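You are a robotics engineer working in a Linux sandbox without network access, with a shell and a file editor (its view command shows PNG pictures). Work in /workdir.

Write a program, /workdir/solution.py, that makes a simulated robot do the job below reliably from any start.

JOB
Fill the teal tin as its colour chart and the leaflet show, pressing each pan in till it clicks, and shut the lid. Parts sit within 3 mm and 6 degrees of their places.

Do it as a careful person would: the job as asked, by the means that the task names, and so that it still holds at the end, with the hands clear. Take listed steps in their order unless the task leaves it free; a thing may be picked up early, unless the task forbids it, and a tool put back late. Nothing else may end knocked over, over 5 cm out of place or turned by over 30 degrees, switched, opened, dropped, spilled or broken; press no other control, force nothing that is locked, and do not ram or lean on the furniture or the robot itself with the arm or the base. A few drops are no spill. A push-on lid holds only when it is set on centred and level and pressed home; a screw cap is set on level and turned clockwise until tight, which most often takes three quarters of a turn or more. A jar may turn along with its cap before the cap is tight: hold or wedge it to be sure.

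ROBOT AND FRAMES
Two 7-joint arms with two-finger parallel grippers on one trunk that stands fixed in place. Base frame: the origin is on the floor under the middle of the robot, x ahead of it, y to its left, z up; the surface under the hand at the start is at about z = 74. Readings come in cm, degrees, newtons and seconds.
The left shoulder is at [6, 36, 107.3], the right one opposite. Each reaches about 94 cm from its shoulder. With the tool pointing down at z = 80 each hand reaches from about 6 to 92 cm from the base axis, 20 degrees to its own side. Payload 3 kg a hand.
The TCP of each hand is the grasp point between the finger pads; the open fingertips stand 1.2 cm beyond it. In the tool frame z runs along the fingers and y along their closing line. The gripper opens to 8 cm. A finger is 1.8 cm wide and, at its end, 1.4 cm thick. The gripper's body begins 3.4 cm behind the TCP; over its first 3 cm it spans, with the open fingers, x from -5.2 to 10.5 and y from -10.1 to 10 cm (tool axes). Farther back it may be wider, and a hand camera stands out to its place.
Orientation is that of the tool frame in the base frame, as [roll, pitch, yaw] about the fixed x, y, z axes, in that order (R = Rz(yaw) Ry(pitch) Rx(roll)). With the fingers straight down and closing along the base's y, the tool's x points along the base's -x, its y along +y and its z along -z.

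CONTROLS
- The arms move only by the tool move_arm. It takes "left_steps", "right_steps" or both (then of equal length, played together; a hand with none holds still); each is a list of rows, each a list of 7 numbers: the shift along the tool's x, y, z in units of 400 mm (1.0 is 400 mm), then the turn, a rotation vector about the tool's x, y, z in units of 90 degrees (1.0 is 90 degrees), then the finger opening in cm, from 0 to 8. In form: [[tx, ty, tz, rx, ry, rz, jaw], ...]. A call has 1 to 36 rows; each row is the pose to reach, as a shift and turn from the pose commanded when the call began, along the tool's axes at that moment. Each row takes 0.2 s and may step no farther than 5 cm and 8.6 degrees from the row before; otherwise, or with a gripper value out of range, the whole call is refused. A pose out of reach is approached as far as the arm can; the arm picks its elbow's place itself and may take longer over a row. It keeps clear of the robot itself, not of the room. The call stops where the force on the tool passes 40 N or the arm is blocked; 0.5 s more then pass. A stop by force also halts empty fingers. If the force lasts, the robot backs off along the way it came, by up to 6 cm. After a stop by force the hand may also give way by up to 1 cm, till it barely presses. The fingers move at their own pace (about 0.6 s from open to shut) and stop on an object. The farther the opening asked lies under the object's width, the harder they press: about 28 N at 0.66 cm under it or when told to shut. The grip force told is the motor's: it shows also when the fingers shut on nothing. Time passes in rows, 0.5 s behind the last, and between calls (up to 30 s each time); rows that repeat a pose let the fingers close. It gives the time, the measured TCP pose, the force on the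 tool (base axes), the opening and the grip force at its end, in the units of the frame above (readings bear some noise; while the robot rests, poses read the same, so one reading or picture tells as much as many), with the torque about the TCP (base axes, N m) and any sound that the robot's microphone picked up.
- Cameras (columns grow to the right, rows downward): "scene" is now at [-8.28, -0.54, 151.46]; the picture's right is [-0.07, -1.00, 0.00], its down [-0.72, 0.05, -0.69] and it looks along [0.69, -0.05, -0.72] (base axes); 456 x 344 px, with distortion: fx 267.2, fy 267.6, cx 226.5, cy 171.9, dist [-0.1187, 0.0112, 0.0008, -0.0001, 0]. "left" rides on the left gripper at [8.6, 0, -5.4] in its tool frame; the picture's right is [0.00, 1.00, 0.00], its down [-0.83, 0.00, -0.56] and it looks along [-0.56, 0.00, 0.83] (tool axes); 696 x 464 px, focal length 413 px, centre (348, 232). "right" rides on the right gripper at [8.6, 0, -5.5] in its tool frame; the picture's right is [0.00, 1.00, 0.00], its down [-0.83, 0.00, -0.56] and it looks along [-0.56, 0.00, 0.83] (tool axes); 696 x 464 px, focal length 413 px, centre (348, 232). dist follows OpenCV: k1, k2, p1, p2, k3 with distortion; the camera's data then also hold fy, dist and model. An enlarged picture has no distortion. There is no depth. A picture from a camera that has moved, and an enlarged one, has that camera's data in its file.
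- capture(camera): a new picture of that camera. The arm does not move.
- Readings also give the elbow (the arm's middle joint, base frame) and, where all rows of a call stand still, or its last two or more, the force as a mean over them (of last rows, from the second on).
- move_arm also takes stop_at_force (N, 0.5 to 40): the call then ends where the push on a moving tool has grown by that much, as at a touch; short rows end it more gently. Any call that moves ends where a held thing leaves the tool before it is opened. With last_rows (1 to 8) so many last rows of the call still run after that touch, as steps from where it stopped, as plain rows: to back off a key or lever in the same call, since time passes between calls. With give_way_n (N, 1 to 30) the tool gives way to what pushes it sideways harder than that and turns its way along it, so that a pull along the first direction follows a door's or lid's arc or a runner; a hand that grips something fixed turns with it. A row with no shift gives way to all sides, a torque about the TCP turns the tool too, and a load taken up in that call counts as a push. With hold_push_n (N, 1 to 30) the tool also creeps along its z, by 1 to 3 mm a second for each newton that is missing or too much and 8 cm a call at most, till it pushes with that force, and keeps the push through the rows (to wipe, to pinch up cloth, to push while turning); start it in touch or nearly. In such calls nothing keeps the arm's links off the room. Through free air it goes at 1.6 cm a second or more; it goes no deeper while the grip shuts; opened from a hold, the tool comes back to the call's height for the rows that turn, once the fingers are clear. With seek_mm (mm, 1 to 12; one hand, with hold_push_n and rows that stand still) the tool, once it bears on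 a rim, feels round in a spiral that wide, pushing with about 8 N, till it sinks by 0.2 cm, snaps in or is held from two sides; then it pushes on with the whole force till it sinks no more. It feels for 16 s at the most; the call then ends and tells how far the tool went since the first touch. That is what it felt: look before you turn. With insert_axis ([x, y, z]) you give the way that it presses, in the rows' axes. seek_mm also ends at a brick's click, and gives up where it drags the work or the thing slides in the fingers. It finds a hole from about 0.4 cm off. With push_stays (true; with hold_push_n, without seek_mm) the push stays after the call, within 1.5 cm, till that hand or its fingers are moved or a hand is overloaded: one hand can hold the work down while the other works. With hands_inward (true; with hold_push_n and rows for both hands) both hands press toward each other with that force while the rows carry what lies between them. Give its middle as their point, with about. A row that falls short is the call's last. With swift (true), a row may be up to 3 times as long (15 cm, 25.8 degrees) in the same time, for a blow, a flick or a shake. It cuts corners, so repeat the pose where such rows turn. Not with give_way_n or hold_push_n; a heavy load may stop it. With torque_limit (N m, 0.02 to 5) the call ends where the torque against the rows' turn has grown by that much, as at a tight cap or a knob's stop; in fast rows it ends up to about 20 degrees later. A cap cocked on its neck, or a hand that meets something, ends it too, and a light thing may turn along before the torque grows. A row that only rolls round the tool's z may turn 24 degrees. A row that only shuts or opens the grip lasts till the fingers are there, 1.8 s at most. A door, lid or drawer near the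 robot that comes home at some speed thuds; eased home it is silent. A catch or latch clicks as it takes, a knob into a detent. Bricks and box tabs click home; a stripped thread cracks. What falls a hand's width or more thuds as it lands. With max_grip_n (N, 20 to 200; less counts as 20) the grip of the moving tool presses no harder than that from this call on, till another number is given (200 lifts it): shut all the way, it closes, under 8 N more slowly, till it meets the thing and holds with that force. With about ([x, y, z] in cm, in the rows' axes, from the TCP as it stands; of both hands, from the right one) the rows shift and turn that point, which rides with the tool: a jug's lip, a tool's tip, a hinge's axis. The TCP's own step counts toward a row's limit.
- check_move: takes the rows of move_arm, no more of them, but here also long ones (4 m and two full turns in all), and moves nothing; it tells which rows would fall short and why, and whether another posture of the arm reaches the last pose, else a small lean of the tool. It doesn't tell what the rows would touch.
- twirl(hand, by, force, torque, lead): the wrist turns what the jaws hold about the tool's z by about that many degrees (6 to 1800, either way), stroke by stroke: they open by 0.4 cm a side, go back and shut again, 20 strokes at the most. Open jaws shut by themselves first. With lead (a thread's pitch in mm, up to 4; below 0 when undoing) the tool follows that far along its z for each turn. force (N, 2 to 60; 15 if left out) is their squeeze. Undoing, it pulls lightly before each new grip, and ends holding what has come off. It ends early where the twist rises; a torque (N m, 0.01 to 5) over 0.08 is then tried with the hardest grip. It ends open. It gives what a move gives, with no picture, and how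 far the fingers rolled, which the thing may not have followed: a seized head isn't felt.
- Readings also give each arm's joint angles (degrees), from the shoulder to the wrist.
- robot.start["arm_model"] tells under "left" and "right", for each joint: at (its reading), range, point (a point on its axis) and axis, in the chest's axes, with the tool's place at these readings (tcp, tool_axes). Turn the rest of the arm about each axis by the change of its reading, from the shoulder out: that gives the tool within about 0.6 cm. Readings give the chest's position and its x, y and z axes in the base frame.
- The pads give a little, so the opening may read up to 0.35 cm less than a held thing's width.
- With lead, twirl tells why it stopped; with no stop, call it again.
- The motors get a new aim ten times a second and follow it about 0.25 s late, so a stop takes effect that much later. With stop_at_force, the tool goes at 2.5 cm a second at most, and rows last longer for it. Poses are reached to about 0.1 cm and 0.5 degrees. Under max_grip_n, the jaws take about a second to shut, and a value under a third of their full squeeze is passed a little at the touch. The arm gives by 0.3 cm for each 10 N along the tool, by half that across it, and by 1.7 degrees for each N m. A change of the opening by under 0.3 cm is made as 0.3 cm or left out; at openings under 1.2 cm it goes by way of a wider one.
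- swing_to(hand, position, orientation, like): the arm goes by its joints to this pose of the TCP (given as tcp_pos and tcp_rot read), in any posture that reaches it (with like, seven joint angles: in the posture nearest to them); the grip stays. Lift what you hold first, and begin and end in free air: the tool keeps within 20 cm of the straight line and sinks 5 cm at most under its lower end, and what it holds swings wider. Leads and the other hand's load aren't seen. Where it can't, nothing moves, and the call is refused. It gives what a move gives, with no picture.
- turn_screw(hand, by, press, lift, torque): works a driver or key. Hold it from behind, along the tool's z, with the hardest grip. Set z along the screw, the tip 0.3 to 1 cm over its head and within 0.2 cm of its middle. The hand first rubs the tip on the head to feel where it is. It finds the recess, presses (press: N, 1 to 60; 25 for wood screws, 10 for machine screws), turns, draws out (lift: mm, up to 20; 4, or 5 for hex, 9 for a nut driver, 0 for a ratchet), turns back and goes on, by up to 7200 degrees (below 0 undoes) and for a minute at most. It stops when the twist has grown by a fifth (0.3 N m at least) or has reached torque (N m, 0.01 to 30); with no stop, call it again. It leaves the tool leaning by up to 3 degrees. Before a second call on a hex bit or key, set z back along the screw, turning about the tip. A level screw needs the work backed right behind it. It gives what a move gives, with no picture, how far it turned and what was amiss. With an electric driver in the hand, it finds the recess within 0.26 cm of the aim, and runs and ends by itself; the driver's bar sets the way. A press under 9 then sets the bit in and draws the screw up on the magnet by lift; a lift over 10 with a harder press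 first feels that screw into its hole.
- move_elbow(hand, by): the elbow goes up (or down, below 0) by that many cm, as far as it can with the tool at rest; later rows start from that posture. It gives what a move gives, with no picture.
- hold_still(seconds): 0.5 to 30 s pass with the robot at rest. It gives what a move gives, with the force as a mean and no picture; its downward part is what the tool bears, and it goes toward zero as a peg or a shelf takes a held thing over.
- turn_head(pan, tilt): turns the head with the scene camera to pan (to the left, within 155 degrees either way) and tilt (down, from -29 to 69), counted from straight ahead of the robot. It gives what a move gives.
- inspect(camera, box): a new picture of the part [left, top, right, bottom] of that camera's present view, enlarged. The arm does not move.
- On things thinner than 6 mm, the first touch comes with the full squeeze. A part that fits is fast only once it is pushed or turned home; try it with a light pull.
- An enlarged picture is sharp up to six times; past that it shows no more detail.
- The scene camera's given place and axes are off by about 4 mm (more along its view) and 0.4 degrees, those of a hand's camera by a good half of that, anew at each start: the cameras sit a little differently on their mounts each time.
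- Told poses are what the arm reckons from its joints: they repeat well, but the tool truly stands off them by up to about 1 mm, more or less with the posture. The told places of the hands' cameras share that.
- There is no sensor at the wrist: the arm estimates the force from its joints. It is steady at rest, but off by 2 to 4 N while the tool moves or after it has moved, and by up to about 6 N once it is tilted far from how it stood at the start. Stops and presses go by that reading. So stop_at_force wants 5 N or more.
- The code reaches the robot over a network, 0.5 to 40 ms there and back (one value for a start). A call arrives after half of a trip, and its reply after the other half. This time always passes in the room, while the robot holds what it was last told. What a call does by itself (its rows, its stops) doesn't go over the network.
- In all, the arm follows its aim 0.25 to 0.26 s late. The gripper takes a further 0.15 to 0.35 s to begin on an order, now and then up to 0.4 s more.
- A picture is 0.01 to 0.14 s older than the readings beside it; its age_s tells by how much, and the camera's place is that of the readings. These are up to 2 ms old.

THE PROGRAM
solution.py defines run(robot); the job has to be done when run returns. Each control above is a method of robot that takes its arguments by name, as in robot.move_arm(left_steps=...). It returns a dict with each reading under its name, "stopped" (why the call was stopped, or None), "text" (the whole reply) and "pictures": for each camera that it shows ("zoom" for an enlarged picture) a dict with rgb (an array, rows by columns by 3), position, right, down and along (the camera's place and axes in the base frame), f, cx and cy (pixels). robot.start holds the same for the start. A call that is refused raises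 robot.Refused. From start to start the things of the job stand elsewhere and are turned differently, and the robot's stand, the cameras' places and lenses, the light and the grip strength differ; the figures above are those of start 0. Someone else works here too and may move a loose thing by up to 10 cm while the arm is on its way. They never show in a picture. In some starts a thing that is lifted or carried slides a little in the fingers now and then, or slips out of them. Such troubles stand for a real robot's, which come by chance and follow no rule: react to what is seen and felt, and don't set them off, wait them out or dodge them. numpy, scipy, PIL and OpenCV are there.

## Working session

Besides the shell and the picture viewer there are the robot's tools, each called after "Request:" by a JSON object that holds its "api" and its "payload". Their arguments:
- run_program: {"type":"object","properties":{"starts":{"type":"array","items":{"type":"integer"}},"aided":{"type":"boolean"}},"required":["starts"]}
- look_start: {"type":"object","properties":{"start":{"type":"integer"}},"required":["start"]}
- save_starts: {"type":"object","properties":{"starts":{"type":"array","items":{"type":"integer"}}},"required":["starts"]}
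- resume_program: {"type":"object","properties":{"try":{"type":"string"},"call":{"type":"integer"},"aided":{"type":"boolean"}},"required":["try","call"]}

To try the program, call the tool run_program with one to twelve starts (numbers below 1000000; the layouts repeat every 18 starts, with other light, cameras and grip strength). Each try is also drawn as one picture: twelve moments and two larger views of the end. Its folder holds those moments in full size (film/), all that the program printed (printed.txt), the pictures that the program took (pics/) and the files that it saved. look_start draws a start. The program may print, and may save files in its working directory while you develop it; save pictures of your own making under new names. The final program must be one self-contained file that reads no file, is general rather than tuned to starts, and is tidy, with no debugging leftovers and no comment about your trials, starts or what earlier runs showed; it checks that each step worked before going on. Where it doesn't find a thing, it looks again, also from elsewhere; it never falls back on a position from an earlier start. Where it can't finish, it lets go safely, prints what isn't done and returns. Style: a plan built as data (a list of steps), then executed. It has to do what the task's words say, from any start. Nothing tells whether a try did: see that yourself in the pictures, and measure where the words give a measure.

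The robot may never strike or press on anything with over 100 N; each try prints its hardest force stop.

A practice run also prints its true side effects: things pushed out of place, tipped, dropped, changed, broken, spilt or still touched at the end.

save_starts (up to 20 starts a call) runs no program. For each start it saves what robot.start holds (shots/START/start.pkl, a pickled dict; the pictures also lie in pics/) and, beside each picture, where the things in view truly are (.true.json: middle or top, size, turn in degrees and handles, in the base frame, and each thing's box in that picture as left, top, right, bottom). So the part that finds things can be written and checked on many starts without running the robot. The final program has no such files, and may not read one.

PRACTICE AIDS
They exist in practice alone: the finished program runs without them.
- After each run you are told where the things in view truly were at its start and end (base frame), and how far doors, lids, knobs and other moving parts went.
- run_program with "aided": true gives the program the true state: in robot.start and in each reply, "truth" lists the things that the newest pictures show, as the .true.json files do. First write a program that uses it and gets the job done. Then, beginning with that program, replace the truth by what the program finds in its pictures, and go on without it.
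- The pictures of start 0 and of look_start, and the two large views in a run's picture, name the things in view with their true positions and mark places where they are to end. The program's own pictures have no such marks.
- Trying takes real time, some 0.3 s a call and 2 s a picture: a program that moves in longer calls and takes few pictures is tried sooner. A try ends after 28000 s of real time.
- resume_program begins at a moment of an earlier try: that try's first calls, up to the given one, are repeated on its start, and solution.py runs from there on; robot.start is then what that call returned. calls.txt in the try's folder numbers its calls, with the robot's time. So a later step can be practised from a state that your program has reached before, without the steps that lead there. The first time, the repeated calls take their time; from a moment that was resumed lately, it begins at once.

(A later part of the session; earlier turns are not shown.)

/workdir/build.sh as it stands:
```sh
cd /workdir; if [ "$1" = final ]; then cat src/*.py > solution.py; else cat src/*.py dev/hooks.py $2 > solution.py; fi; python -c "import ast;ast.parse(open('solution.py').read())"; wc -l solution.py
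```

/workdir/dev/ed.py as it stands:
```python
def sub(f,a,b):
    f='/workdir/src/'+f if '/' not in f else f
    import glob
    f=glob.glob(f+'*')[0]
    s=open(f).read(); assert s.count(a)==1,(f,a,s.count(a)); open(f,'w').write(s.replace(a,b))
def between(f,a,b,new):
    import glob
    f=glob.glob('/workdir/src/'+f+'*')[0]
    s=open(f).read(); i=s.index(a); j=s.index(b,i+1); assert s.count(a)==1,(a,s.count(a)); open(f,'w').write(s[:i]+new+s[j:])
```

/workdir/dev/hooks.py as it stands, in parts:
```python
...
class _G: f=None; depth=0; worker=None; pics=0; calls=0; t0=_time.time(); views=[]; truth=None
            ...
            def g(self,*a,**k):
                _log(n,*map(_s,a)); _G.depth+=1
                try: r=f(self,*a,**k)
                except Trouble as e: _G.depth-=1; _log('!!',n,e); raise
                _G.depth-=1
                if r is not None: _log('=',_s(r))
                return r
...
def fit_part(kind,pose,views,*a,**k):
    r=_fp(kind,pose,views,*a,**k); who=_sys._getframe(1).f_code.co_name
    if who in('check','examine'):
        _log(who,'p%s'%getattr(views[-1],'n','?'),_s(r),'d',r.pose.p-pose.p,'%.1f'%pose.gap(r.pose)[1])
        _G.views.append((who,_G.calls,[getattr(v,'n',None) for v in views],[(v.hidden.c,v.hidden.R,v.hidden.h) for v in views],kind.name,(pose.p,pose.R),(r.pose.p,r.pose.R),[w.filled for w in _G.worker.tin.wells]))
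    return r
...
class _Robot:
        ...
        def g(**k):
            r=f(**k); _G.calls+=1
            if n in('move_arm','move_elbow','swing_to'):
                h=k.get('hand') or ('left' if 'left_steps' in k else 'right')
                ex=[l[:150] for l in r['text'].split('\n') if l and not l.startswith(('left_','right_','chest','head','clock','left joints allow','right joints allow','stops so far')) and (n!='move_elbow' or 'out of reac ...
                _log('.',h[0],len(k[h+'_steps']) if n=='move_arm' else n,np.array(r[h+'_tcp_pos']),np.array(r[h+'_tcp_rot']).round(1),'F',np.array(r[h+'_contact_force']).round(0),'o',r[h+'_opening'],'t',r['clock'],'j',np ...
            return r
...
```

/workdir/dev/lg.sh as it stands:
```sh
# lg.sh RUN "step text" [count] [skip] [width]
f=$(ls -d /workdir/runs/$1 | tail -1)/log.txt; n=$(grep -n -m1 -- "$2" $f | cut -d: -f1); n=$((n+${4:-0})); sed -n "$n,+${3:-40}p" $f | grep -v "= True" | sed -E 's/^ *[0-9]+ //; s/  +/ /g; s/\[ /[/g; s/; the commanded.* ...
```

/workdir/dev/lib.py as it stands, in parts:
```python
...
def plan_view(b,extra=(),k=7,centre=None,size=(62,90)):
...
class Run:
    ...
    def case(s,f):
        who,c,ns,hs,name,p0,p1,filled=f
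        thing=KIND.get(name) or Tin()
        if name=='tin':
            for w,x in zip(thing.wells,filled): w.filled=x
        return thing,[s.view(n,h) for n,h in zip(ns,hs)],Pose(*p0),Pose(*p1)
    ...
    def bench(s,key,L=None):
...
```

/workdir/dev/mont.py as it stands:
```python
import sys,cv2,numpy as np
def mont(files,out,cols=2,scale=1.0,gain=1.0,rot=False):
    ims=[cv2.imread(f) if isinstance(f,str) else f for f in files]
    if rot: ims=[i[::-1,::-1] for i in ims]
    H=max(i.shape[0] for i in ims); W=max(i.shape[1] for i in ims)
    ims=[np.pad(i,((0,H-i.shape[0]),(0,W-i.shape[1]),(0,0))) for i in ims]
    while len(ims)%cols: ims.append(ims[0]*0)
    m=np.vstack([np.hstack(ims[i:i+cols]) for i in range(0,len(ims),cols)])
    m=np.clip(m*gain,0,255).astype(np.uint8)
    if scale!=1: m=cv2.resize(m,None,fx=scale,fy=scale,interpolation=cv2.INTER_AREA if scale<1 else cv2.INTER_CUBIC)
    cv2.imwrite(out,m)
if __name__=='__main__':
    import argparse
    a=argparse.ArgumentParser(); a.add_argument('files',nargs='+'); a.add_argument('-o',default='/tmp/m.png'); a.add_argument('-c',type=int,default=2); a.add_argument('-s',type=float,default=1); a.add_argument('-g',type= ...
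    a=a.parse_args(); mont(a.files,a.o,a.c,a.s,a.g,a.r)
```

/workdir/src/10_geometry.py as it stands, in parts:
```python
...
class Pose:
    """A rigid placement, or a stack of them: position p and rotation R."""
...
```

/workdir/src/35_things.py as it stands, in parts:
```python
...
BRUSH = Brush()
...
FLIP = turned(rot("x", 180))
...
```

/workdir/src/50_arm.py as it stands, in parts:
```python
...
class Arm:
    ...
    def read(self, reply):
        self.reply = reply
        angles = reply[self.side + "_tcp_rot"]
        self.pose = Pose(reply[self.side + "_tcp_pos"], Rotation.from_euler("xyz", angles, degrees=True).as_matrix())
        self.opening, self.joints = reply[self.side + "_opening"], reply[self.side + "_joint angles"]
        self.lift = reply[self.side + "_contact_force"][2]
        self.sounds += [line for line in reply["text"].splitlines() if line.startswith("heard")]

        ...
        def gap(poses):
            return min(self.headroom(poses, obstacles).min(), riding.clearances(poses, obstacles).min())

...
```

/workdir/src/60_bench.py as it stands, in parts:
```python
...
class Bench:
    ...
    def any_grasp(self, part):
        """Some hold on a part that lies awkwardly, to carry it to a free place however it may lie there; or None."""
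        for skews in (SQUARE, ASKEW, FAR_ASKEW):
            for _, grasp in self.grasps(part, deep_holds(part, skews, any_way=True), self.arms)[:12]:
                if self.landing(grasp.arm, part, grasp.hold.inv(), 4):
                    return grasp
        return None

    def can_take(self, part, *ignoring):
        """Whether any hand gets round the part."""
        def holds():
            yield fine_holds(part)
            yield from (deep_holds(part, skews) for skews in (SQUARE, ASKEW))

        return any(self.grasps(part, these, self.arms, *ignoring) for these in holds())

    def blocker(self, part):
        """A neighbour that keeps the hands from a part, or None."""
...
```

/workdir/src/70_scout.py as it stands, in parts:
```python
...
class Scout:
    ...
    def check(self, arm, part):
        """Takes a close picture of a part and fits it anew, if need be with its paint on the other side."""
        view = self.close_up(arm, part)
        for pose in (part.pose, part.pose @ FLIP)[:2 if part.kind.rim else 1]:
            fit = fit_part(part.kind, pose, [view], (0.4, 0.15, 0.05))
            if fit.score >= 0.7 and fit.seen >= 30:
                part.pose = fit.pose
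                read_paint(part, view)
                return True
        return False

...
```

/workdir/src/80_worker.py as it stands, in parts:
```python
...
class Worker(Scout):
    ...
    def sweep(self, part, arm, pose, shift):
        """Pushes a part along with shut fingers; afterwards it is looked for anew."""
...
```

View /tmp/m95a.png

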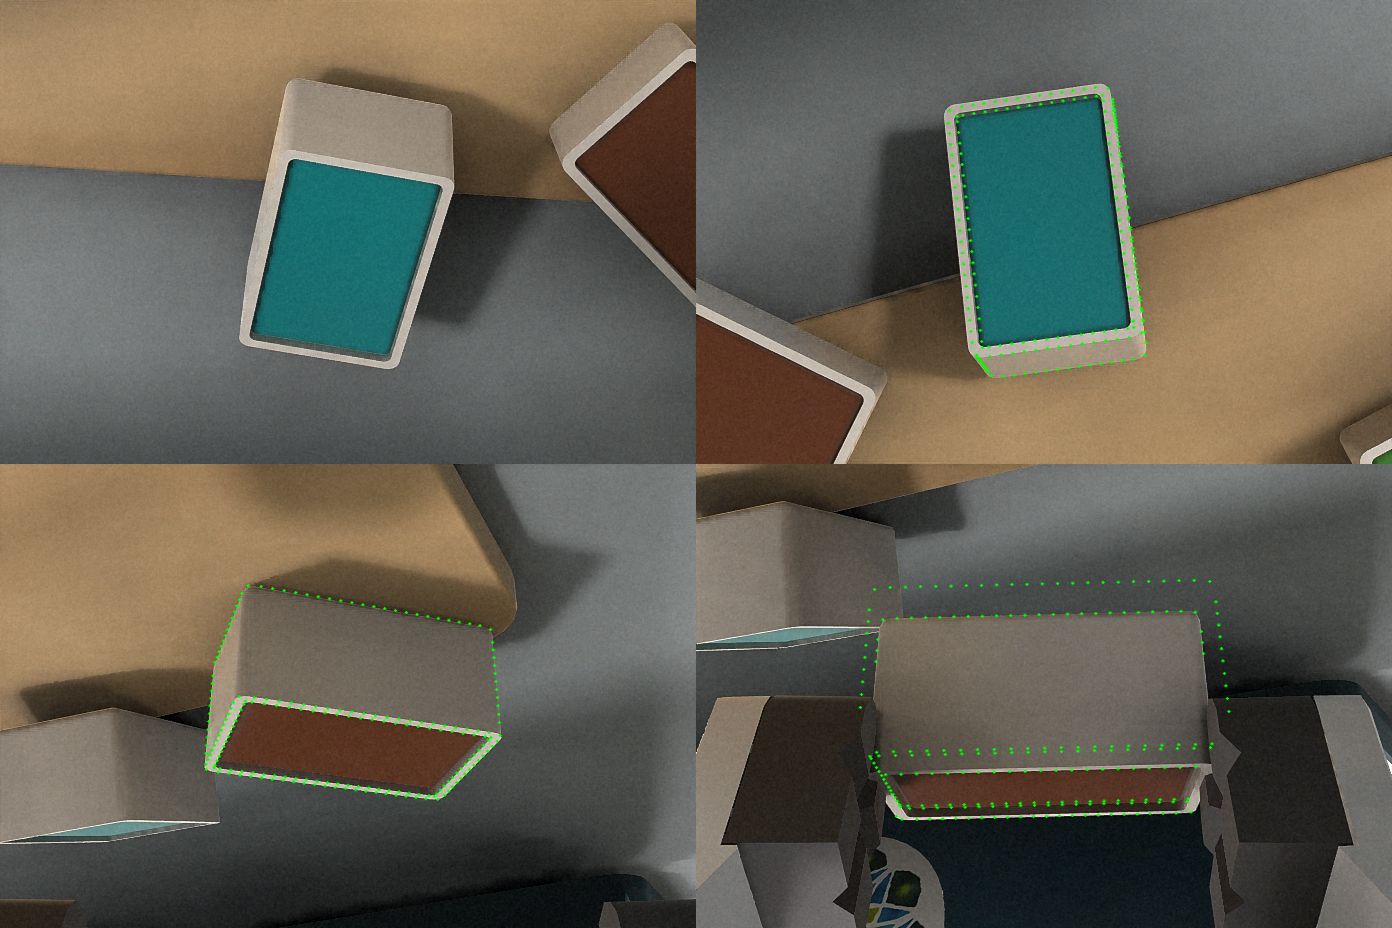

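```bash
cd /workdir; cat dev/hooks.py | head -120; grep -n "0.1[56] 0.5[89] 0.6[345]" runs/039_start95/log.txt | head -5 | cut -c1-200
```

```text
# ======== development hooks
import time as _time, pickle as _pickle, traceback as _tb, functools as _ft, sys as _sys
np.set_printoptions(precision=2, suppress=True, linewidth=200)
class _G: f=None; depth=0; worker=None; pics=0; calls=0; t0=_time.time(); views=[]; truth=None
def _log(*a):
    if _G.f is None: _G.f=open('log.txt','w')
    print('%4.0f c%-4d'%(_time.time()-_G.t0,_G.calls)+' '*_G.depth,*a,file=_G.f,flush=True)
def _s(x):
    if isinstance(x,Pose): return '(%s y%.1f t%.1f)'%(x.p,x.yaw,min(x.tilt,180-x.tilt)) if x.p.ndim==1 else 'stack'
    if isinstance(x,Part): return '%s%s%s'%(x.kind.name,_s(x.pose),'' if x.colour is None else x.colour)
    if isinstance(x,Well): return x.name
    if isinstance(x,Arm): return x.side
    if isinstance(x,Grasp): return 'G(%s %s %.1f)'%(x.arm.side,_s(x.hold),x.jaw)
    if isinstance(x,Fit): return 'Fit(%s s%.2f n%d)'%(_s(x.pose),x.score,x.seen)
    if isinstance(x,(list,tuple)): return '['+' '.join(map(_s,x[:3]))+']'
    if isinstance(x,(View,Boxes)) or callable(x): return type(x).__name__
    return str(x)
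def _trace(cls,names):
    for n in names.split():
        def mk(f,n):
            @_ft.wraps(f)
            def g(self,*a,**k):
                _log(n,*map(_s,a)); _G.depth+=1
                try: r=f(self,*a,**k)
                except Trouble as e: _G.depth-=1; _log('!!',n,e); raise
                _G.depth-=1
                if r is not None: _log('=',_s(r))
                return r
            return g
        setattr(cls,n,mk(getattr(cls,n),n))
_trace(Scout,'survey_table locate_tin read_chart check scan find_all examine')
_trace(Worker,'sweep take put_down set_in see_in fill push_home bring_tin_near lower_lid snap_lid stroke settle recover find_again')
_fe=fit_edges
def fit_edges(thing,pose,views,*a,**k):
    r=_fe(thing,pose,views,*a,**k); who=_sys._getframe(1).f_code.co_name
    if who in('weigh_up','watch_tin','lies_in','locate_tin','watch_marks'):
        _log(who,'p%s'%getattr(views[-1],'n','?'),_s(r),'d',r.pose.p-pose.p,'%.1f'%pose.gap(r.pose)[1])
        _G.views.append((who,_G.calls,[getattr(v,'n',None) for v in views],[(v.hidden.c,v.hidden.R,v.hidden.h) for v in views],getattr(thing,'name','tin'),(pose.p,pose.R),(r.pose.p,r.pose.R),[w.filled for w in _G.worker.tin.wells]))
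    return r
_fw=fit_in_well
def fit_in_well(kind,pose,view):
    r=_fw(kind,pose,view); views=[view]; pose=pose.shifted(0.1*UP)
    _log('lies_in','p%s'%view.n,_s(r),'d',r.pose.p-pose.p,'%.1f'%pose.gap(r.pose)[1])
    _G.views.append(('lies_in',_G.calls,[view.n],[(v.hidden.c,v.hidden.R,v.hidden.h) for v in views],kind.name,(pose.p,pose.R),(r.pose.p,r.pose.R),[w.filled for w in _G.worker.tin.wells]))
    return r
_fp=fit_part
def fit_part(kind,pose,views,*a,**k):
    r=_fp(kind,pose,views,*a,**k); who=_sys._getframe(1).f_code.co_name
    if who in('check','examine'):
        _log(who,'p%s'%getattr(views[-1],'n','?'),_s(r),'d',r.pose.p-pose.p,'%.1f'%pose.gap(r.pose)[1])
        _G.views.append((who,_G.calls,[getattr(v,'n',None) for v in views],[(v.hidden.c,v.hidden.R,v.hidden.h) for v in views],kind.name,(pose.p,pose.R),(r.pose.p,r.pose.R),[w.filled for w in _G.worker.tin.wells]))
    return r
_see=Arm.see; _cams={}
def _see2(self,*a,**k):
    v=_see(self,*a,**k); v.n=_G.calls; _cams[v.n]=(v.camera.p,v.camera.R,v.tool.p,v.tool.R,self.opening,self.side); return v
Arm.see=_see2
_lg=Worker.let_go
def _lg2(self,play):
    l=self.load; w=[w for w in self.tin.wells if not w.filled]; P=self.tin.pose.inv()@l.arm.pose@l.held
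    if w: _log('RELEASE',w[0].name,P(l.part.kind.foot)-w[0].seat.p*(1,1,0),'yaw %.1f tilt %.1f'%(wrap(P.yaw,180),P.tilt),'held',l.held.p)
    return _lg(self,play)
Worker.let_go=_lg2
_fl=Arm.find_lens
def _fl2(self):
    r=_fl(self); _log('lens',self.side,r,self.lens); return r
Arm.find_lens=_fl2
class _Robot:
    def __init__(s,r): s._r=r; s.start=r.start; s.Refused=r.Refused
    def __getattr__(s,n):
        f=getattr(s._r,n)
        def g(**k):
            r=f(**k); _G.calls+=1
            if n in('move_arm','move_elbow','swing_to'):
                h=k.get('hand') or ('left' if 'left_steps' in k else 'right')
                ex=[l[:150] for l in r['text'].split('\n') if l and not l.startswith(('left_','right_','chest','head','clock','left joints allow','right joints allow','stops so far')) and (n!='move_elbow' or 'out of reach' not in l)]
                _log('.',h[0],len(k[h+'_steps']) if n=='move_arm' else n,np.array(r[h+'_tcp_pos']),np.array(r[h+'_tcp_rot']).round(1),'F',np.array(r[h+'_contact_force']).round(0),'o',r[h+'_opening'],'t',r['clock'],'j',np.array(r[h+'_joint angles']).round(0).astype(int),'e',np.array(r[h+'_elbow']).round(0).astype(int),*ex)
            return r
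        return g
_run=run; _wi=Worker.__init__
def _wi2(self,robot): _wi(self,robot); _G.worker=self
Worker.__init__=_wi2
_co=carry_out; _states={}
def _state(w):
    pk=lambda p:p and (p.p,p.R); b=w.bench
    return dict(table=b.table,boards=[pk(x) for x in b.boards],edge=pk(b.edge),leaflet=pk(b.leaflet),tin=pk(b.tin.pose),angle=b.tin.angle,rests=(b.rests.c,b.rests.R,b.rests.h),middle=w.middle,lens=[a.lens for a in w.arms],
      parts=[(p.kind.name,pk(p.pose),p.colour) for p in b.parts],wells=[(x.colour,x.filled) for x in b.tin.wells],arms=[(pk(a.pose),a.opening,a.jaw) for a in w.arms],calls=_G.calls)
def carry_out(step,worker):
    _log('#### STEP',step.what); _states[step.what]=_state(worker); return _co(step,worker)
def run(robot):
    _G.t0=_time.time()
    try: _run(_Robot(robot))
    except Exception: _log(_tb.format_exc()); print(_tb.format_exc()[-900:])
    _states['end']=_state(_G.worker)
    _pickle.dump(dict(views=_G.views,cams=_cams,states=_states),open('dbg.pkl','wb')); print('calls',_G.calls,'real %.0f s'%(_time.time()-_G.t0))
502: 314 c336   examine pan([71.32  4.16 75.16] y-8.1 t20.2)[0.16 0.59 0.64]
512: 322 c345   bring_tin_near pan([71.29  4.22 75.11] y-7.7 t19.8)[0.16 0.59 0.64]
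543: 335 c362   take pan([71.29  4.22 75.11] y-7.7 t19.8)[0.16 0.59 0.64] G(left ([-0.27  1.14  1.22] y84.7 t43.8) 3.9)
547: 337 c365    check left pan([71.29  4.22 75.11] y-7.7 t19.8)[0.16 0.59 0.64]
562: 344 c376    find_again left pan([74.82  8.05 75.4 ] y6.9 t0.0)[0.16 0.59 0.64]
```

```bash
cd /workdir; python - <<'E'
exec(open('dev/lib.py').read())
r=Run('039_start95')
for k,o in r.g['states'].items():
    for kind,p,c in o['parts']:
        if c is not None and abs(c[0]-0.16)<0.03 and abs(c[1]-0.59)<0.04: print(k,o['calls'],p[0],round(Pose(*p).tilt,1))
b=r.bench('set in the front row, pan 1')
part=min(b.parts,key=lambda p:np.linalg.norm(p.pose.p[:2]-(71.3,4.2)))
t=time.time()
print('can_take',b.can_take(part),'blocker',b.blocker(part) and b.blocker(part).pose.p,time.time()-t)
near=sorted((p for p in b.parts if p is not part),key=lambda p:p.pose.gap(part.pose)[0])
for p in near[:5]: print(p.pose.p,b.can_take(part,p),b.can_take(p))
print('all',b.can_take(part,*near), 'tin', b.can_take(part,b.tin), b.can_take(part,b.tin,*near))
print('sweep',b.sweep(part),'any',b.any_grasp(part))
cv2.imwrite('/tmp/p95.png',plan_view(b,k=9))
E
python - <<'E'
import json
for t in json.load(open('/workdir/shots/5/pics/000_scene.true.json'))['things']: print(t['name'],t.get('centre'),t.get('yaw'))
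E
```

```text
bring the tin within reach 48 [71.319  4.164 75.165] 20.2
set in the back row, pan 1 73 [71.319  4.164 75.165] 20.2
press in the back row, pan 1 132 [71.319  4.164 75.165] 20.2
set in the back row, pan 2 137 [71.319  4.164 75.165] 20.2
press in the back row, pan 2 157 [71.319  4.164 75.165] 20.2
set in the back row, pan 3 162 [71.319  4.164 75.165] 20.2
press in the back row, pan 3 208 [71.319  4.164 75.165] 20.2
set in the back row, pan 4 213 [71.319  4.164 75.165] 20.2
press in the back row, pan 4 257 [71.319  4.164 75.165] 20.2
set in the back row, pan 5 262 [71.319  4.164 75.165] 20.2
press in the back row, pan 5 282 [71.319  4.164 75.165] 20.2
set in the back row, pan 6 287 [71.319  4.164 75.165] 20.2
press in the back row, pan 6 331 [71.319  4.164 75.165] 20.2
set in the front row, pan 1 336 [71.319  4.164 75.165] 20.2
can_take False blocker None 1.05405855178833
[75.869  5.214 75.339] False True
[66.262  8.722 75.347] False True
[58.043  9.533 75.387] False True
[50.834  6.083 74.824] False True
[ 70.703 -30.689  75.474] False True
all False tin True True
sweep None any None
teal tin [66.2, -11.7, 74.8] 4.0
white eraser [64.2, -38.0, 75.4] -55.0
travel brush [75.6, -35.5, 76.2] -90.0
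large green pan [66.3, 8.7, 75.4] -77.0
large red pan [69.4, 15.7, 75.4] 89.0
large grey pan [58.1, 9.5, 75.4] 27.0
large blue pan [66.7, 23.3, 75.4] -168.0
large yellow pan [64.8, 4.7, 75.4] 99.0
large brown pan [75.9, 5.2, 75.4] -132.0
large pink pan [57.8, 24.4, 75.4] -126.0
large black pan [60.6, 14.9, 75.4] 134.0
large teal pan [71.3, 4.2, 75.3] -8.0
large purple pan [61.8, -28.2, 75.4] -45.0
large beige pan [57.8, -35.5, 75.4] -86.0
large orange pan [65.5, -47.4, 74.8] -87.0
round gold pan [70.7, -30.7, 75.4] -96.0
```

View /tmp/p95.png

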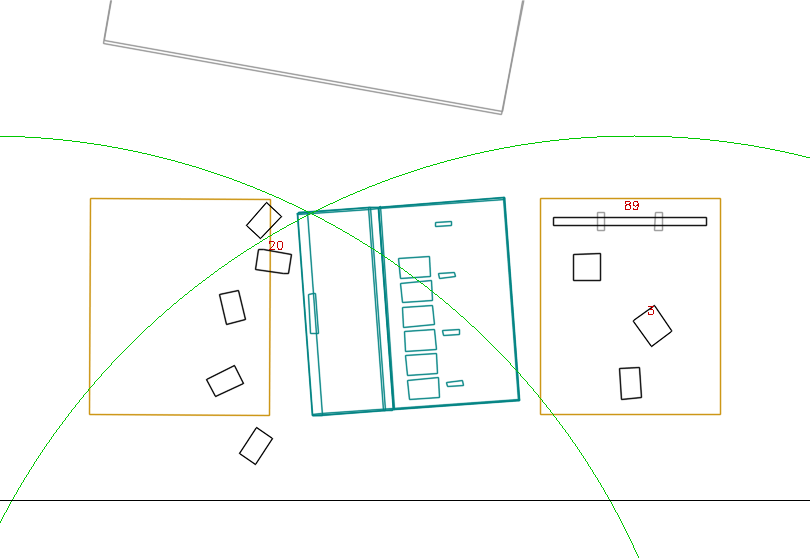

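```bash
cd /workdir; sh dev/lg.sh 039_start95 'STEP bring the tin' 45 0 260; sh dev/lg.sh 038_start78 'STEP bring the tin' 22 0 260; cat src/50_arm.py
```

```text
c48 #### STEP bring the tin within reach
c48 bring_tin_near
c49 . l 6 [58.96 17.88 107.37] [179.9 0. 161. ] F [0. -0. -0.] o 8.0
c50 . l swing_to [37.88 39.97 107.32] [179.9 0.1 -179.9] F [1. -0. 0.] o 8.0
c51 . r 17 [55.08 -12.38 99.33] [179.9 0. -86.2] F [-0. -1. 0.] o 1.32
c52 . r 6 [55.02 -12.42 79.51] [179.9 0. -86.2] F [-0. 1. 2.] o 1.32
c53 watch_tin p53 ([66.3 -11.67 74.74] y3.9 t0.1) s1.00 n639) d [0.04 -0.04 -0. ] 0.1
c54 . r 2 [55.13 -12.46 77.14] [179.9 0. -86.2] F [-1. 2. 1.] o 1.32
c55 . r 6 [55.14 -12.42 76.82] [179.9 0. -86.2] F [0. 1. -1.] o 1.32 stopped in row 4 (right hand): the force on the tool changed by as much as was asked
c55 !! bring_tin_near the fingers have met the tin's wall
c55 recover
c56 . r 5 [55.14 -12.41 79.86] [179.9 0. -86.2] F [-1. 0. 2.] o 1.32
c57 . r 17 [56.13 -11.88 107.27] [-179.9 0. -140.7] F [0. -1. 1.] o 1.32
c58 . r 3 [56.48 -11.75 107.29] [-179.9 0.1 -154.3] F [-2. -1. -1.] o 1.32
c59 . r swing_to [37.98 -40.05 107.34] [-179.9 0.1 -179.7] F [-2. 0. 1.] o 1.32
c59 locate_tin
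c60 . r 15 [59.66 -24.24 95.19] [179.9 9.7 -118.3] F [-1. 0. -1.] o 8.0
c62 locate_tin p62 ([66.38 -11.61 74.75] y3.9 t0.2) s1.00 n2687) d [0.01 0. 0.02] 0.1
c62 bring_tin_near
c63 . r 12 [55.19 -12.36 79.6 ] [-180. 0.2 -86.1] F [-1. 2. 1.] o 1.35
c64 watch_tin p64 ([66.38 -11.64 74.72] y3.9 t0.0) s1.00 n661) d [-0. -0.03 -0.03] 0.1
c65 . r 2 [55.22 -12.42 77.03] [-179.9 0.2 -86.2] F [-2. 0. 2.] o 1.35
c66 . r 6 [55.18 -12.37 76.01] [-179.9 0.2 -86.2] F [-1. -0. 1.] o 1.35
c67 . r 3 [55.18 -12.42 76. ] [180. -0.2 -86.2] F [-2. -0. 0.] o 0.26
c68 . r 8 [55.15 -16.34 76.03] [179.9 -0.1 -86. ] F [-2. 0. 1.] o 0.26
c69 . r 3 [55.16 -16.32 76.04] [-180. 0.2 -86. ] F [-0. 1. 0.] o 1.26
c70 . r 6 [55.12 -16.42 79.51] [-180. 0.2 -86. ] F [1. -1. 1.] o 1.26
c70 locate_tin
c71 . r 12 [59.01 -27.64 95.25] [180. 9.6 -121.3] F [-1. 0. 0.] o 8.0
c73 locate_tin p73 ([66.27 -15.46 74.79] y4.1 t0.1) s1.00 n2709) d [-0. 0.01 -0. ] 0.1
c73 #### STEP set in the back row, pan 1
c73 fill back row, pan 1
c73 take pan([60.55 14.93 75.38] y-46.3 t0.0)[0.23 0.23 0.24] G(left ([-0. -0. 0.8] y90.0 t0.0) 3.5)
c74 . r 13 [61.26 -27.3 107.38] [179.6 0.1 -171.2] F [-0. -0. 0.] o 8.0
c75 . r swing_to [37.98 -40.05 107.26] [-179.9 0.1 180. ] F [-0. 1. 0.] o 8.0
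c76 . l 17 [57.08 18.86 107.25] [-179.7 0. 65.1] F [1. -1. -1.] o 3.48
c77 . l 12 [60.67 14.95 79.71] [180. 0. 44.] F [0. 1. -1.] o 3.48
c77 check left pan([60.55 14.93 75.38] y-46.3 t0.0)[0.23 0.23 0.24]
c78 check p78 ([60.6 14.97 75.38] y-46.5 t0.0) s0.99 n181) d [0.06 0.04 0. ] 0.2
c79 . l 2 [60.58 14.93 77.97] [-179.9 0. 43.5] F [0. 1. 1.] o 3.48
c80 . l 6 [60.61 15.01 76.23] [-180. 0. 43.5] F [0. 0. 1.] o 3.48
c81 . l 3 [60.61 15. 76.23] [-180. 0. 43.5] F [0. 0. 1.] o 2.11
c82 . l 5 [60.6 15.01 78.68] [-180. 0. 43.5] F [1. 0. -2.] o 2.11
c83 weigh_up p83 ([60.48 14.93 77.76] y-47.0 t1.0) s0.70 n129) d [-0.1 -0.06 -0.07] 1.2
c48 #### STEP bring the tin within reach
c48 bring_tin_near
c49 . l 7 [57.75 14.52 107.4 ] [180. -0.2 157.5] F [-1. 1. -0.] o 8.0
c50 . l swing_to [37.99 39.9 107.33] [-179.9 -0.1 179.8] F [-1. -1. -1.] o 8.0
c51 . r 17 [77.48 -4.69 79.43] [-179.7 -0.3 171.2] F [0. -0. -0.] o 1.35
c52 watch_tin p52 ([75.55 -15.59 74.82] y-98.8 t0.1) s1.00 n666) d [-0.1 0.01 -0.01] 0.1
c53 . r 2 [77.25 -4.56 77.09] [179.8 0.3 171.1] F [2. -1. 1.] o 1.35
c54 . r 6 [77.3 -4.45 76.88] [179.8 0.2 171.1] F [2. -1. 0.] o 1.35 stopped in row 3 (right hand): the force on the tool changed by as much as was asked
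c54 !! bring_tin_near the fingers have met the tin's wall
c54 recover
c55 . r 5 [77.31 -4.49 79.93] [179.8 0.3 171.1] F [0. -2. -1.] o 1.35
c56 . r 11 [57.21 -13.27 107.3 ] [-179.9 0. -156.3] F [1. -1. 0.] o 1.35
c57 . r swing_to [38. -39.94 107.28] [180. 0.1 179.9] F [2. -1. -0.] o 1.35
c57 locate_tin
c58 . r 13 [71.04 -16.94 99.23] [-179.9 -14.4 -163.4] F [0. -0. -1.] o 7.95
c60 locate_tin p60 ([75.66 -15.62 74.81] y-98.9 t0.1) s1.00 n2702) d [0.01 0.01 -0.01] 0.1
c60 bring_tin_near
c61 . r 13 [77.42 -4.51 79.74] [179.9 0.2 171.1] F [0. -2. 1.] o 1.32
c62 watch_tin p62 ([75.59 -15.6 74.85] y-98.9 t0.1) s1.00 n670) d [-0.06 0.02 0.05] 0.1
c63 . r 2 [77.38 -4.49 77.05] [179.8 -0.2 171.1] F [1. -0. 1.] o 1.32
c64 . r 6 [77.32 -4.48 76.2 ] [179.8 -0.2 171.1] F [2. 0. 1.] o 1.32
c65 . r 3 [77.32 -4.48 76.21] [179.8 -0.1 171.1] F [1. 0. 1.] o 0.25
c66 . r 6 [74.41 -4.54 76.19] [-179.9 0.1 171.1] F [4. 0. 2.] o 0.25
# ---------------------------------------------------------------- the arms

EASY_POSTURE = [0.0, -30.0, 0.0, 150.0, 0.0, 60.0, 0.0]


class Trouble(Exception):
    """Something did not go as meant; the step is taken up again from what is then seen."""


class Arm:
    """One arm: its reach, its moves and its camera."""

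    def __init__(self, robot, side):
        self.robot, self.side, self.sounds = robot, side, []
        self.read(robot.start)
        self.jaw = WIDE
        self.lens = LENS.p
        self.frame = View(robot.start["pictures"][side])
        model = robot.start["arm_model"][side]
        chest = Pose(robot.start["chest position"], np.transpose(robot.start["chest axes"]))
        joints, last_axis = chest(model["point"]), chest.R @ model["axis"][6]
        self.shoulder = joints[1]
        self.span = np.linalg.norm(joints[3] - joints[1]) + np.linalg.norm(joints[4] - joints[3])
        self.length = (chest(model["tcp"]) - joints[5]) @ self.pose.R[:, 2]
        self.offset = np.linalg.norm(np.cross(joints[6] - joints[5], last_axis))
        self.twist_range = np.ptp(model["range"][6]) / 2
        self.twist_middle = 0.0
        sense = -np.sign(last_axis @ self.pose.R[:, 2])
        self.twist_middle = self.posture(self.pose)[1] + sense * (np.mean(model["range"][6]) - model["at"][6])
        self.outward = np.sign(self.shoulder[1])
        self.rest = Pose(self.shoulder + (32, 4 * self.outward, 0), DOWN)

    @property
    def twisted(self):
        """Whether the upper arm has rolled over, which takes the joints near their ends."""
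        return abs(self.joints[2]) > 90

    @property
    def parked(self):
        return self.pose.gap(self.rest)[0] < 2.0 and not self.twisted

    def read(self, reply):
        self.reply = reply
        angles = reply[self.side + "_tcp_rot"]
        self.pose = Pose(reply[self.side + "_tcp_pos"], Rotation.from_euler("xyz", angles, degrees=True).as_matrix())
        self.opening, self.joints = reply[self.side + "_opening"], reply[self.side + "_joint angles"]
        self.lift = reply[self.side + "_contact_force"][2]
        self.sounds += [line for line in reply["text"].splitlines() if line.startswith("heard")]

    # --- what it can do

    def posture(self, pose):
        """Where the wrist stands for a tool pose, and how far the last joint is off its middle."""
        inward = unit(pose.inv()(self.shoulder) * (1, 1, 0))
        return pose(self.offset * inward - self.length * UP), wrap(heading(inward) - self.twist_middle)

    def reaches(self, pose, spare=0.0):
        """Whether the wrist is neither too far out nor twisted too far, and clear of the trunk and the resting hand."""
        wrist, twist = self.posture(pose)
        way = wrist - self.shoulder
        stretch, fold, apart = (np.linalg.norm(v, axis=-1) for v in (
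            way, np.maximum(way, (-np.inf, -np.inf, 0)), pose.p[..., :2] - self.rest.p[:2] * (1, -1)))
        clear = (fold > 28 + spare) & (apart > 20 + spare)
        return clear & (stretch < self.span - 1.2 - spare) & (abs(twist) < self.twist_range - 12 - 3 * spare)

    def body(self):
        """The room that the hand and the wrist now take."""
        return (PALM + fingers(self.opening)).at(self.pose) + WRIST.at(Pose(self.posture(self.pose)[0], self.pose.R))

    def headroom(self, poses, obstacles):
        """The gap that the palm and the wrist keep at each pose of a stack."""
        return np.minimum(PALM.clearances(poses, obstacles),
                          WRIST.clearances(Pose(self.posture(poses)[0], poses.R), obstacles))

    def room(self, poses, jaw, obstacles, spare=0.5):
        """For each pose of a stack the gap that the hand keeps, up to 1 cm; below zero where it won't do."""
        room, fit = np.full(len(poses.p), -1.0), self.reaches(poses, spare)
        poses, half = poses[fit], np.outer(np.broadcast_to(jaw, len(fit))[fit], (0, 0.5, 0))
        tips = (finger.clearances(poses.along(side * half), obstacles, 1.0) for side, finger in FINGERS.items())
        room[fit] = np.minimum(self.headroom(poses, obstacles) - 0.5, np.minimum(*tips))
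        return room

    def between(self, a, b, step=4.0, turn=7.5):
        """Poses from a on to b, turning the way round that the wrist allows."""
        lean_a, lean_b = (turn_onto(-UP, p.R[:, 2]) for p in (a, b))
        yaw_a, yaw_b = (heading(-(lean.T @ p.R)[:, 0]) for lean, p in ((lean_a, a), (lean_b, b)))
        by_wrist = self.posture(b)[1] - self.posture(a)[1]
        sweep = by_wrist + wrap(yaw_b - yaw_a - by_wrist)
        lean_a, lean_b = rotvec(lean_a), rotvec(lean_b)
        turning = abs(sweep) + np.linalg.norm(lean_b - lean_a)
        count = max(1, math.ceil(np.linalg.norm(b.p - a.p) / step), math.ceil(turning / turn))
        return [Pose(a.p + s * (b.p - a.p), from_rotvec(lean_a + s * (lean_b - lean_a)) @ tool(yaw_a + s * sweep))
                for s in np.arange(1, count + 1) / count]

    def route(self, goal, obstacles, riding):
        """The lowest free way to the goal, as corner poses; `riding` are the boxes of the fingers and their load."""
        def gap(poses):
            return min(self.headroom(poses, obstacles).min(), riding.clearances(poses, obstacles).min())

        start = self.pose
        at_ends = gap(Pose.stack([start, goal])) - 0.05
        for margin, rise, slanting in itertools.product((0.9, 0.5, 0.2), (0, 2, 4.5, 8, 12, 17, 23), (False, True)):
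            top = max(start.p[2], goal.p[2]) if rise == 0 else min(start.p[2], goal.p[2]) + rise
            a, b = (p.shifted((p.R[:, 2] / p.R[2, 2] if slanting else UP) * max(0.0, top - p.p[2])) for p in (start, goal))
            middle = self.between(a, b, step=np.linalg.norm(b.p - a.p) / 1.9 + 1e-3, turn=1e3)[0]
            detours = [[], [Pose(a.p, b.R)], [Pose(b.p, a.R)]]
            detours += [[middle.shifted(by)] for by in ((-9, 0, 0), (0, 9, 0), (0, -9, 0), (-18, 0, 0))]
            for detour in detours:
                corners = [start, a, *detour, b, goal]
                poses = Pose.stack([p for leg in zip(corners, corners[1:]) for p in self.between(*leg, step=1.5)])
                at_start = np.linalg.norm(poses.p - start.p, axis=1) < 2
                if (self.reaches(poses, -0.8) | at_start).all() and gap(poses) >= min(margin, at_ends):
                    return corners[1:]
        raise Trouble(f"the {self.side} hand finds no free way")

    # --- moving

    def order(self, control, **arguments):
        """Calls a control that moves the arm; tells why it was stopped, if it was."""
        try:
            self.read(control(**arguments))
        except self.robot.Refused as refusal:
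            raise Trouble(f"a move of the {self.side} hand was refused: {refusal}") from refusal
        return self.reply["stopped"]

    def play(self, poses, **options):
        """Sends poses, given in the tool's present frame, as the rows of one call."""
        rows = [[float(x) for x in (*(p.p / 40), *(rotvec(p.R) / 90), self.jaw)] for p in poses]
        return self.order(self.robot.move_arm, **{self.side + "_steps": rows}, **options)

    def follow(self, poses, **options):
        """Runs through poses in free air and comes to rest at the last."""
        poses, here = poses + poses[-1:], self.pose
        for first in range(0, len(poses), 20):
            rows = poses[first:first + 20]
            if self.play([here.inv() @ p for p in rows], **options):
                raise Trouble(f"the {self.side} hand was {self.reply['stopped'].split(';')[0]}")
            here = rows[-1]

    def move(self, goal, step=4.0, **options):
        """Straight to a pose."""
        self.follow(self.between(self.pose, goal, step), **options)
        self.arrive(goal)

    def arrive(self, goal):
        if self.pose.gap(goal)[0] > 0.45 or self.pose.gap(goal)[1] > 2.5:
            raise Trouble(f"the {self.side} hand does not get to its place")

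    def travel(self, goal, obstacles, load, jaw):
        """To a pose round all obstacles; an empty hand may set its fingers on the way."""
        jaw = self.jaw if jaw is None else jaw
        poses, here = [], self.pose
        for corner in self.route(goal, obstacles, fingers(self.opening) + (load if len(load) else fingers(jaw))):
            if max(here.gap(corner)) > 0.05:
                poses += poses[-1:] + self.between(here, corner, 3.0 if len(load) else 4.5)
                here = corner
        self.jaw = jaw
        for first in range(0, max(len(poses), 1), 16):
            leg = poses[first:first + 16] or [goal]
            self.follow(self.between(self.pose, leg[0], 4.8, 8.2) + leg[1:])
            self.lift_elbow()
        self.arrive(goal)

    def lift_elbow(self):
        """Left to itself the elbow wanders aside, toward the walls and the ends of the joints."""
        if abs(np.sin(np.radians(self.joints[1:3])).prod()) > 0.2:
            with suppress(Trouble):
                self.order(self.robot.move_elbow, hand=self.side, by=20)

    def lay_by(self):
        """A pose high over the hand's present way, from which the arm can swing to its rest."""
        way = self.outward * min(0.0, self.outward * heading(self.pose.p - self.shoulder))
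        return Pose(self.shoulder + 56 * rot("z", way)[:, 0], tool(way))

    def swing_to_rest(self):
        angles = Rotation.from_matrix(self.rest.R).as_euler("xyz", degrees=True)
        self.order(self.robot.swing_to, hand=self.side, position=self.rest.p.tolist(), orientation=angles.tolist(),
                   like=EASY_POSTURE)
        self.arrive(self.rest)

    def nudge(self, shift, step=0.3, **options):
        """Shifts the commanded pose by a vector in base axes; tells whether the move was stopped."""
        count = max(1, math.ceil(np.linalg.norm(shift) / step))
        shares = np.minimum(np.arange(1, count + 3) / count, 1)
        return self.play([Pose(s * (shift @ self.pose.R)) for s in shares], **options)

    def trim(self, point, goal, within):
        """Brings a point of the tool over a goal by plain shifts, which the play in the wrist does not upset."""
        for _ in range(4):
            off = (goal - self.pose(point)) * (1, 1, 0)
            if np.linalg.norm(off) < within:
                return
            self.nudge(off)

    def grip(self, jaw):
        self.jaw = float(np.clip(jaw, 0, WIDE))
        for _ in range(3):
            before = self.opening
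            self.play([Pose()] * 3)
            if abs(self.opening - self.jaw) < 0.2 or abs(self.opening - before) < 0.05:
                return
            if self.jaw == 0 and self.reply[self.side + "_grip_force"] > 15:
                return

    # --- looking

    def see(self, point=None, width=None, box=None):
        """A picture from the hand's camera: all of its view, a box of it, or `width` cm round a point."""
        if point is not None:
            self.frame.camera = self.pose @ Pose(self.lens, LENS.R)
            box = self.frame.box(point, width)
        box = box or [0.0, 0.0, *map(float, self.frame.size)]
        view = View(self.robot.inspect(camera=self.side, box=box)["pictures"]["zoom"])
        view.tool = Pose(self.pose.p, view.camera.R @ LENS.R.T)
        view.camera = Pose(view.tool(self.lens), view.camera.R)
        view.hidden = fingers(self.opening).grown(0.08).at(view.tool)
        return view

    def find_lens(self):
        """Measures where the camera truly sits, from how it sees the fingers; tells how well they fit."""
        self.grip(WIDE)
        edges, fits = finger_edges(self.opening), []
        views = [self.see(self.pose((0.5, side * (self.opening / 2 + 0.6), 0.3)), 4.6) for side in (-1, 1)]
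        for view in views:
            view.camera, view.hidden = LENS, Boxes()
        for start in sorted(itertools.product((0, -0.4, 0.4, -0.8, 0.8), repeat=3), key=np.linalg.norm):
            fits.append(fit_edges(edges, Pose(start), views, (0.35, 0.15, 0.06), (0.3,) * 3 + (0.01,) * 3))
            if fits[-1].score > 0.96:
                break
        best = max(fits, key=lambda fit: fit.score)
        self.lens = LENS.p - best.pose.p
        return best.score
```

```bash
cd /workdir; cat > /tmp/t1.py <<'E'
exec(open('/workdir/dev/lib.py').read())
for pat in sorted(glob.glob('/workdir/runs/03[89]_*')):
    r=Run(pat.split('/')[-1])
    for f in r.fits:
        if f[0]!='check': continue
        thing,vs,p0,p1=r.case(f)
        a=fit_part(thing,p0,vs,(0.4,0.15,0.05))
        if a.score<0.75 or thing is BRUSH and a.score<0.85:
            out=[fit_part(thing,p0,vs,re) for re in ((0.2,0.1,0.05),(0.15,0.05),(0.8,0.4,0.15,0.05))]
            print(pat[-7:],f[2],thing.name,'%.2f n%d'%(a.score,a.seen),' '.join('%.2f(%.2f)'%(o.score,o.pose.gap(p0)[0]) for o in out))
E
python /tmp/t1.py
```

```text
start80 [56] pan 0.56 n189 0.55(0.03) 0.48(0.07) 0.57(0.19)
start84 [216] pan 0.44 n166 0.37(0.13) 0.33(0.07) 0.98(0.71)
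start84 [216] pan 0.28 n94 0.29(0.18) 0.26(0.13) 1.00(0.71)
start85 [203] pan 0.06 n181 0.06(0.21) 0.06(0.19) 0.08(0.38)
start85 [203] pan 0.12 n109 0.10(0.38) 0.09(0.22) 0.11(0.39)
start86 [455] brush 0.83 n180 0.83(0.31) 0.75(0.21) 0.86(0.33)
start87 [123] pan 0.12 n202 0.11(0.07) 0.11(0.08) 0.18(0.86)
start87 [123] pan 0.15 n109 0.14(0.08) 0.14(0.17) 0.17(1.09)
start87 [648] brush 0.55 n180 0.50(0.37) 0.47(0.34) 0.86(0.40)
start87 [662] brush 0.55 n178 0.54(0.17) 0.44(0.13) 0.85(0.32)
start87 [674] brush 0.53 n179 0.55(0.17) 0.55(0.13) 0.87(0.26)
start88 [146] pan 0.06 n202 0.05(0.07) 0.06(0.06) 0.12(0.28)
start88 [146] pan 0.09 n130 0.09(0.06) 0.07(0.12) 0.14(0.57)
start92 [226] pan 0.06 n202 0.07(0.20) 0.06(0.12) 0.14(0.69)
start92 [226] pan 0.09 n130 0.12(0.39) 0.10(0.19) 0.19(0.70)
start92 [458] brush 0.84 n178 0.85(0.09) 0.86(0.08) 0.83(0.07)
start93 [555] brush 0.82 n180 0.50(0.17) 0.47(0.11) 0.81(0.40)
start94 [431] round pan 0.10 n169 0.08(0.32) 0.08(0.31) 0.12(0.32)
start94 [431] round pan 0.15 n109 0.12(0.34) 0.11(0.34) 0.17(0.41)
start95 [451] pan 0.06 n181 0.05(0.11) 0.05(0.10) 0.07(0.51)
start95 [451] pan 0.05 n109 0.05(0.31) 0.04(0.15) 0.07(0.21)
```

```bash
cd /workdir; cp -r src src_bak6; python - <<'E'
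exec(open('dev/ed.py').read())
sub('70','''        for pose in (part.pose, part.pose @ FLIP)[:2 if part.kind.rim else 1]:
            fit = fit_part(part.kind, pose, [view], (0.4, 0.15, 0.05))
''','''        poses = (part.pose, part.pose @ FLIP)[:2 if part.kind.rim else 1]
        for wider, pose in itertools.product(((), (0.8,)), poses):
            fit = fit_part(part.kind, pose, [view], (*wider, 0.4, 0.15, 0.05))
''')
E
sh build.sh dev; cat src/90_plan.py src/00_head.py
```

```text
2437 solution.py
# ---------------------------------------------------------------- the plan

Step = namedtuple("Step", "what action args", defaults=[()])
ATTEMPTS = 10


def make_plan(worker):
    tin = worker.tin
    plan = [Step("measure the hand cameras", worker.find_lenses),
            Step("survey the table", worker.survey_table),
            Step("find the tin", worker.locate_tin),
            Step("read the colour chart", worker.read_chart),
            Step("find the parts", worker.find_all),
            Step("bring the tin within reach", worker.bring_tin_near)]
    for well in tin.wells:
        plan.append(Step(f"set in the {well.name}", worker.fill, (well,)))
        if well.kind.rim:
            plan.append(Step(f"press in the {well.name}", worker.press, (well,)))
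    return plan + [Step("find the filled tin", worker.locate_tin),
                   Step("listen for the lid's catch", worker.listen),
                   Step("lower the lid", worker.lower_lid),
                   Step("press the lid shut", worker.snap_lid),
                   Step("clear the hands", worker.clear_hands)]


def carry_out(step, worker):
    """Does one step, anew after each trouble; tells whether it is done."""
    for attempt in range(ATTEMPTS):
        try:
            step.action(*step.args)
            return True
        except Trouble as trouble:
            print(f"{step.what}: {trouble}")
            worker.recover(again=attempt > 1)
    return False


def run(robot):
    worker = Worker(robot)
    plan = make_plan(worker)
    for index, step in enumerate(plan):
        if not carry_out(step, worker):
            carry_out(plan[-1], worker)
            print("Not done: " + "; ".join(rest.what for rest in plan[index:-1] or plan[-1:]))
            return
    print("The tin is filled and shut.")
"""Fills the paint tin as its colour chart and the leaflet show, and shuts the lid.

Lengths are in cm, angles in degrees, forces in newtons.
"""
import copy
import itertools
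import math
from collections import namedtuple
from contextlib import contextmanager, suppress

import cv2
import numpy as np
from scipy.optimize import linear_sum_assignment
from scipy.spatial.transform import Rotation
```

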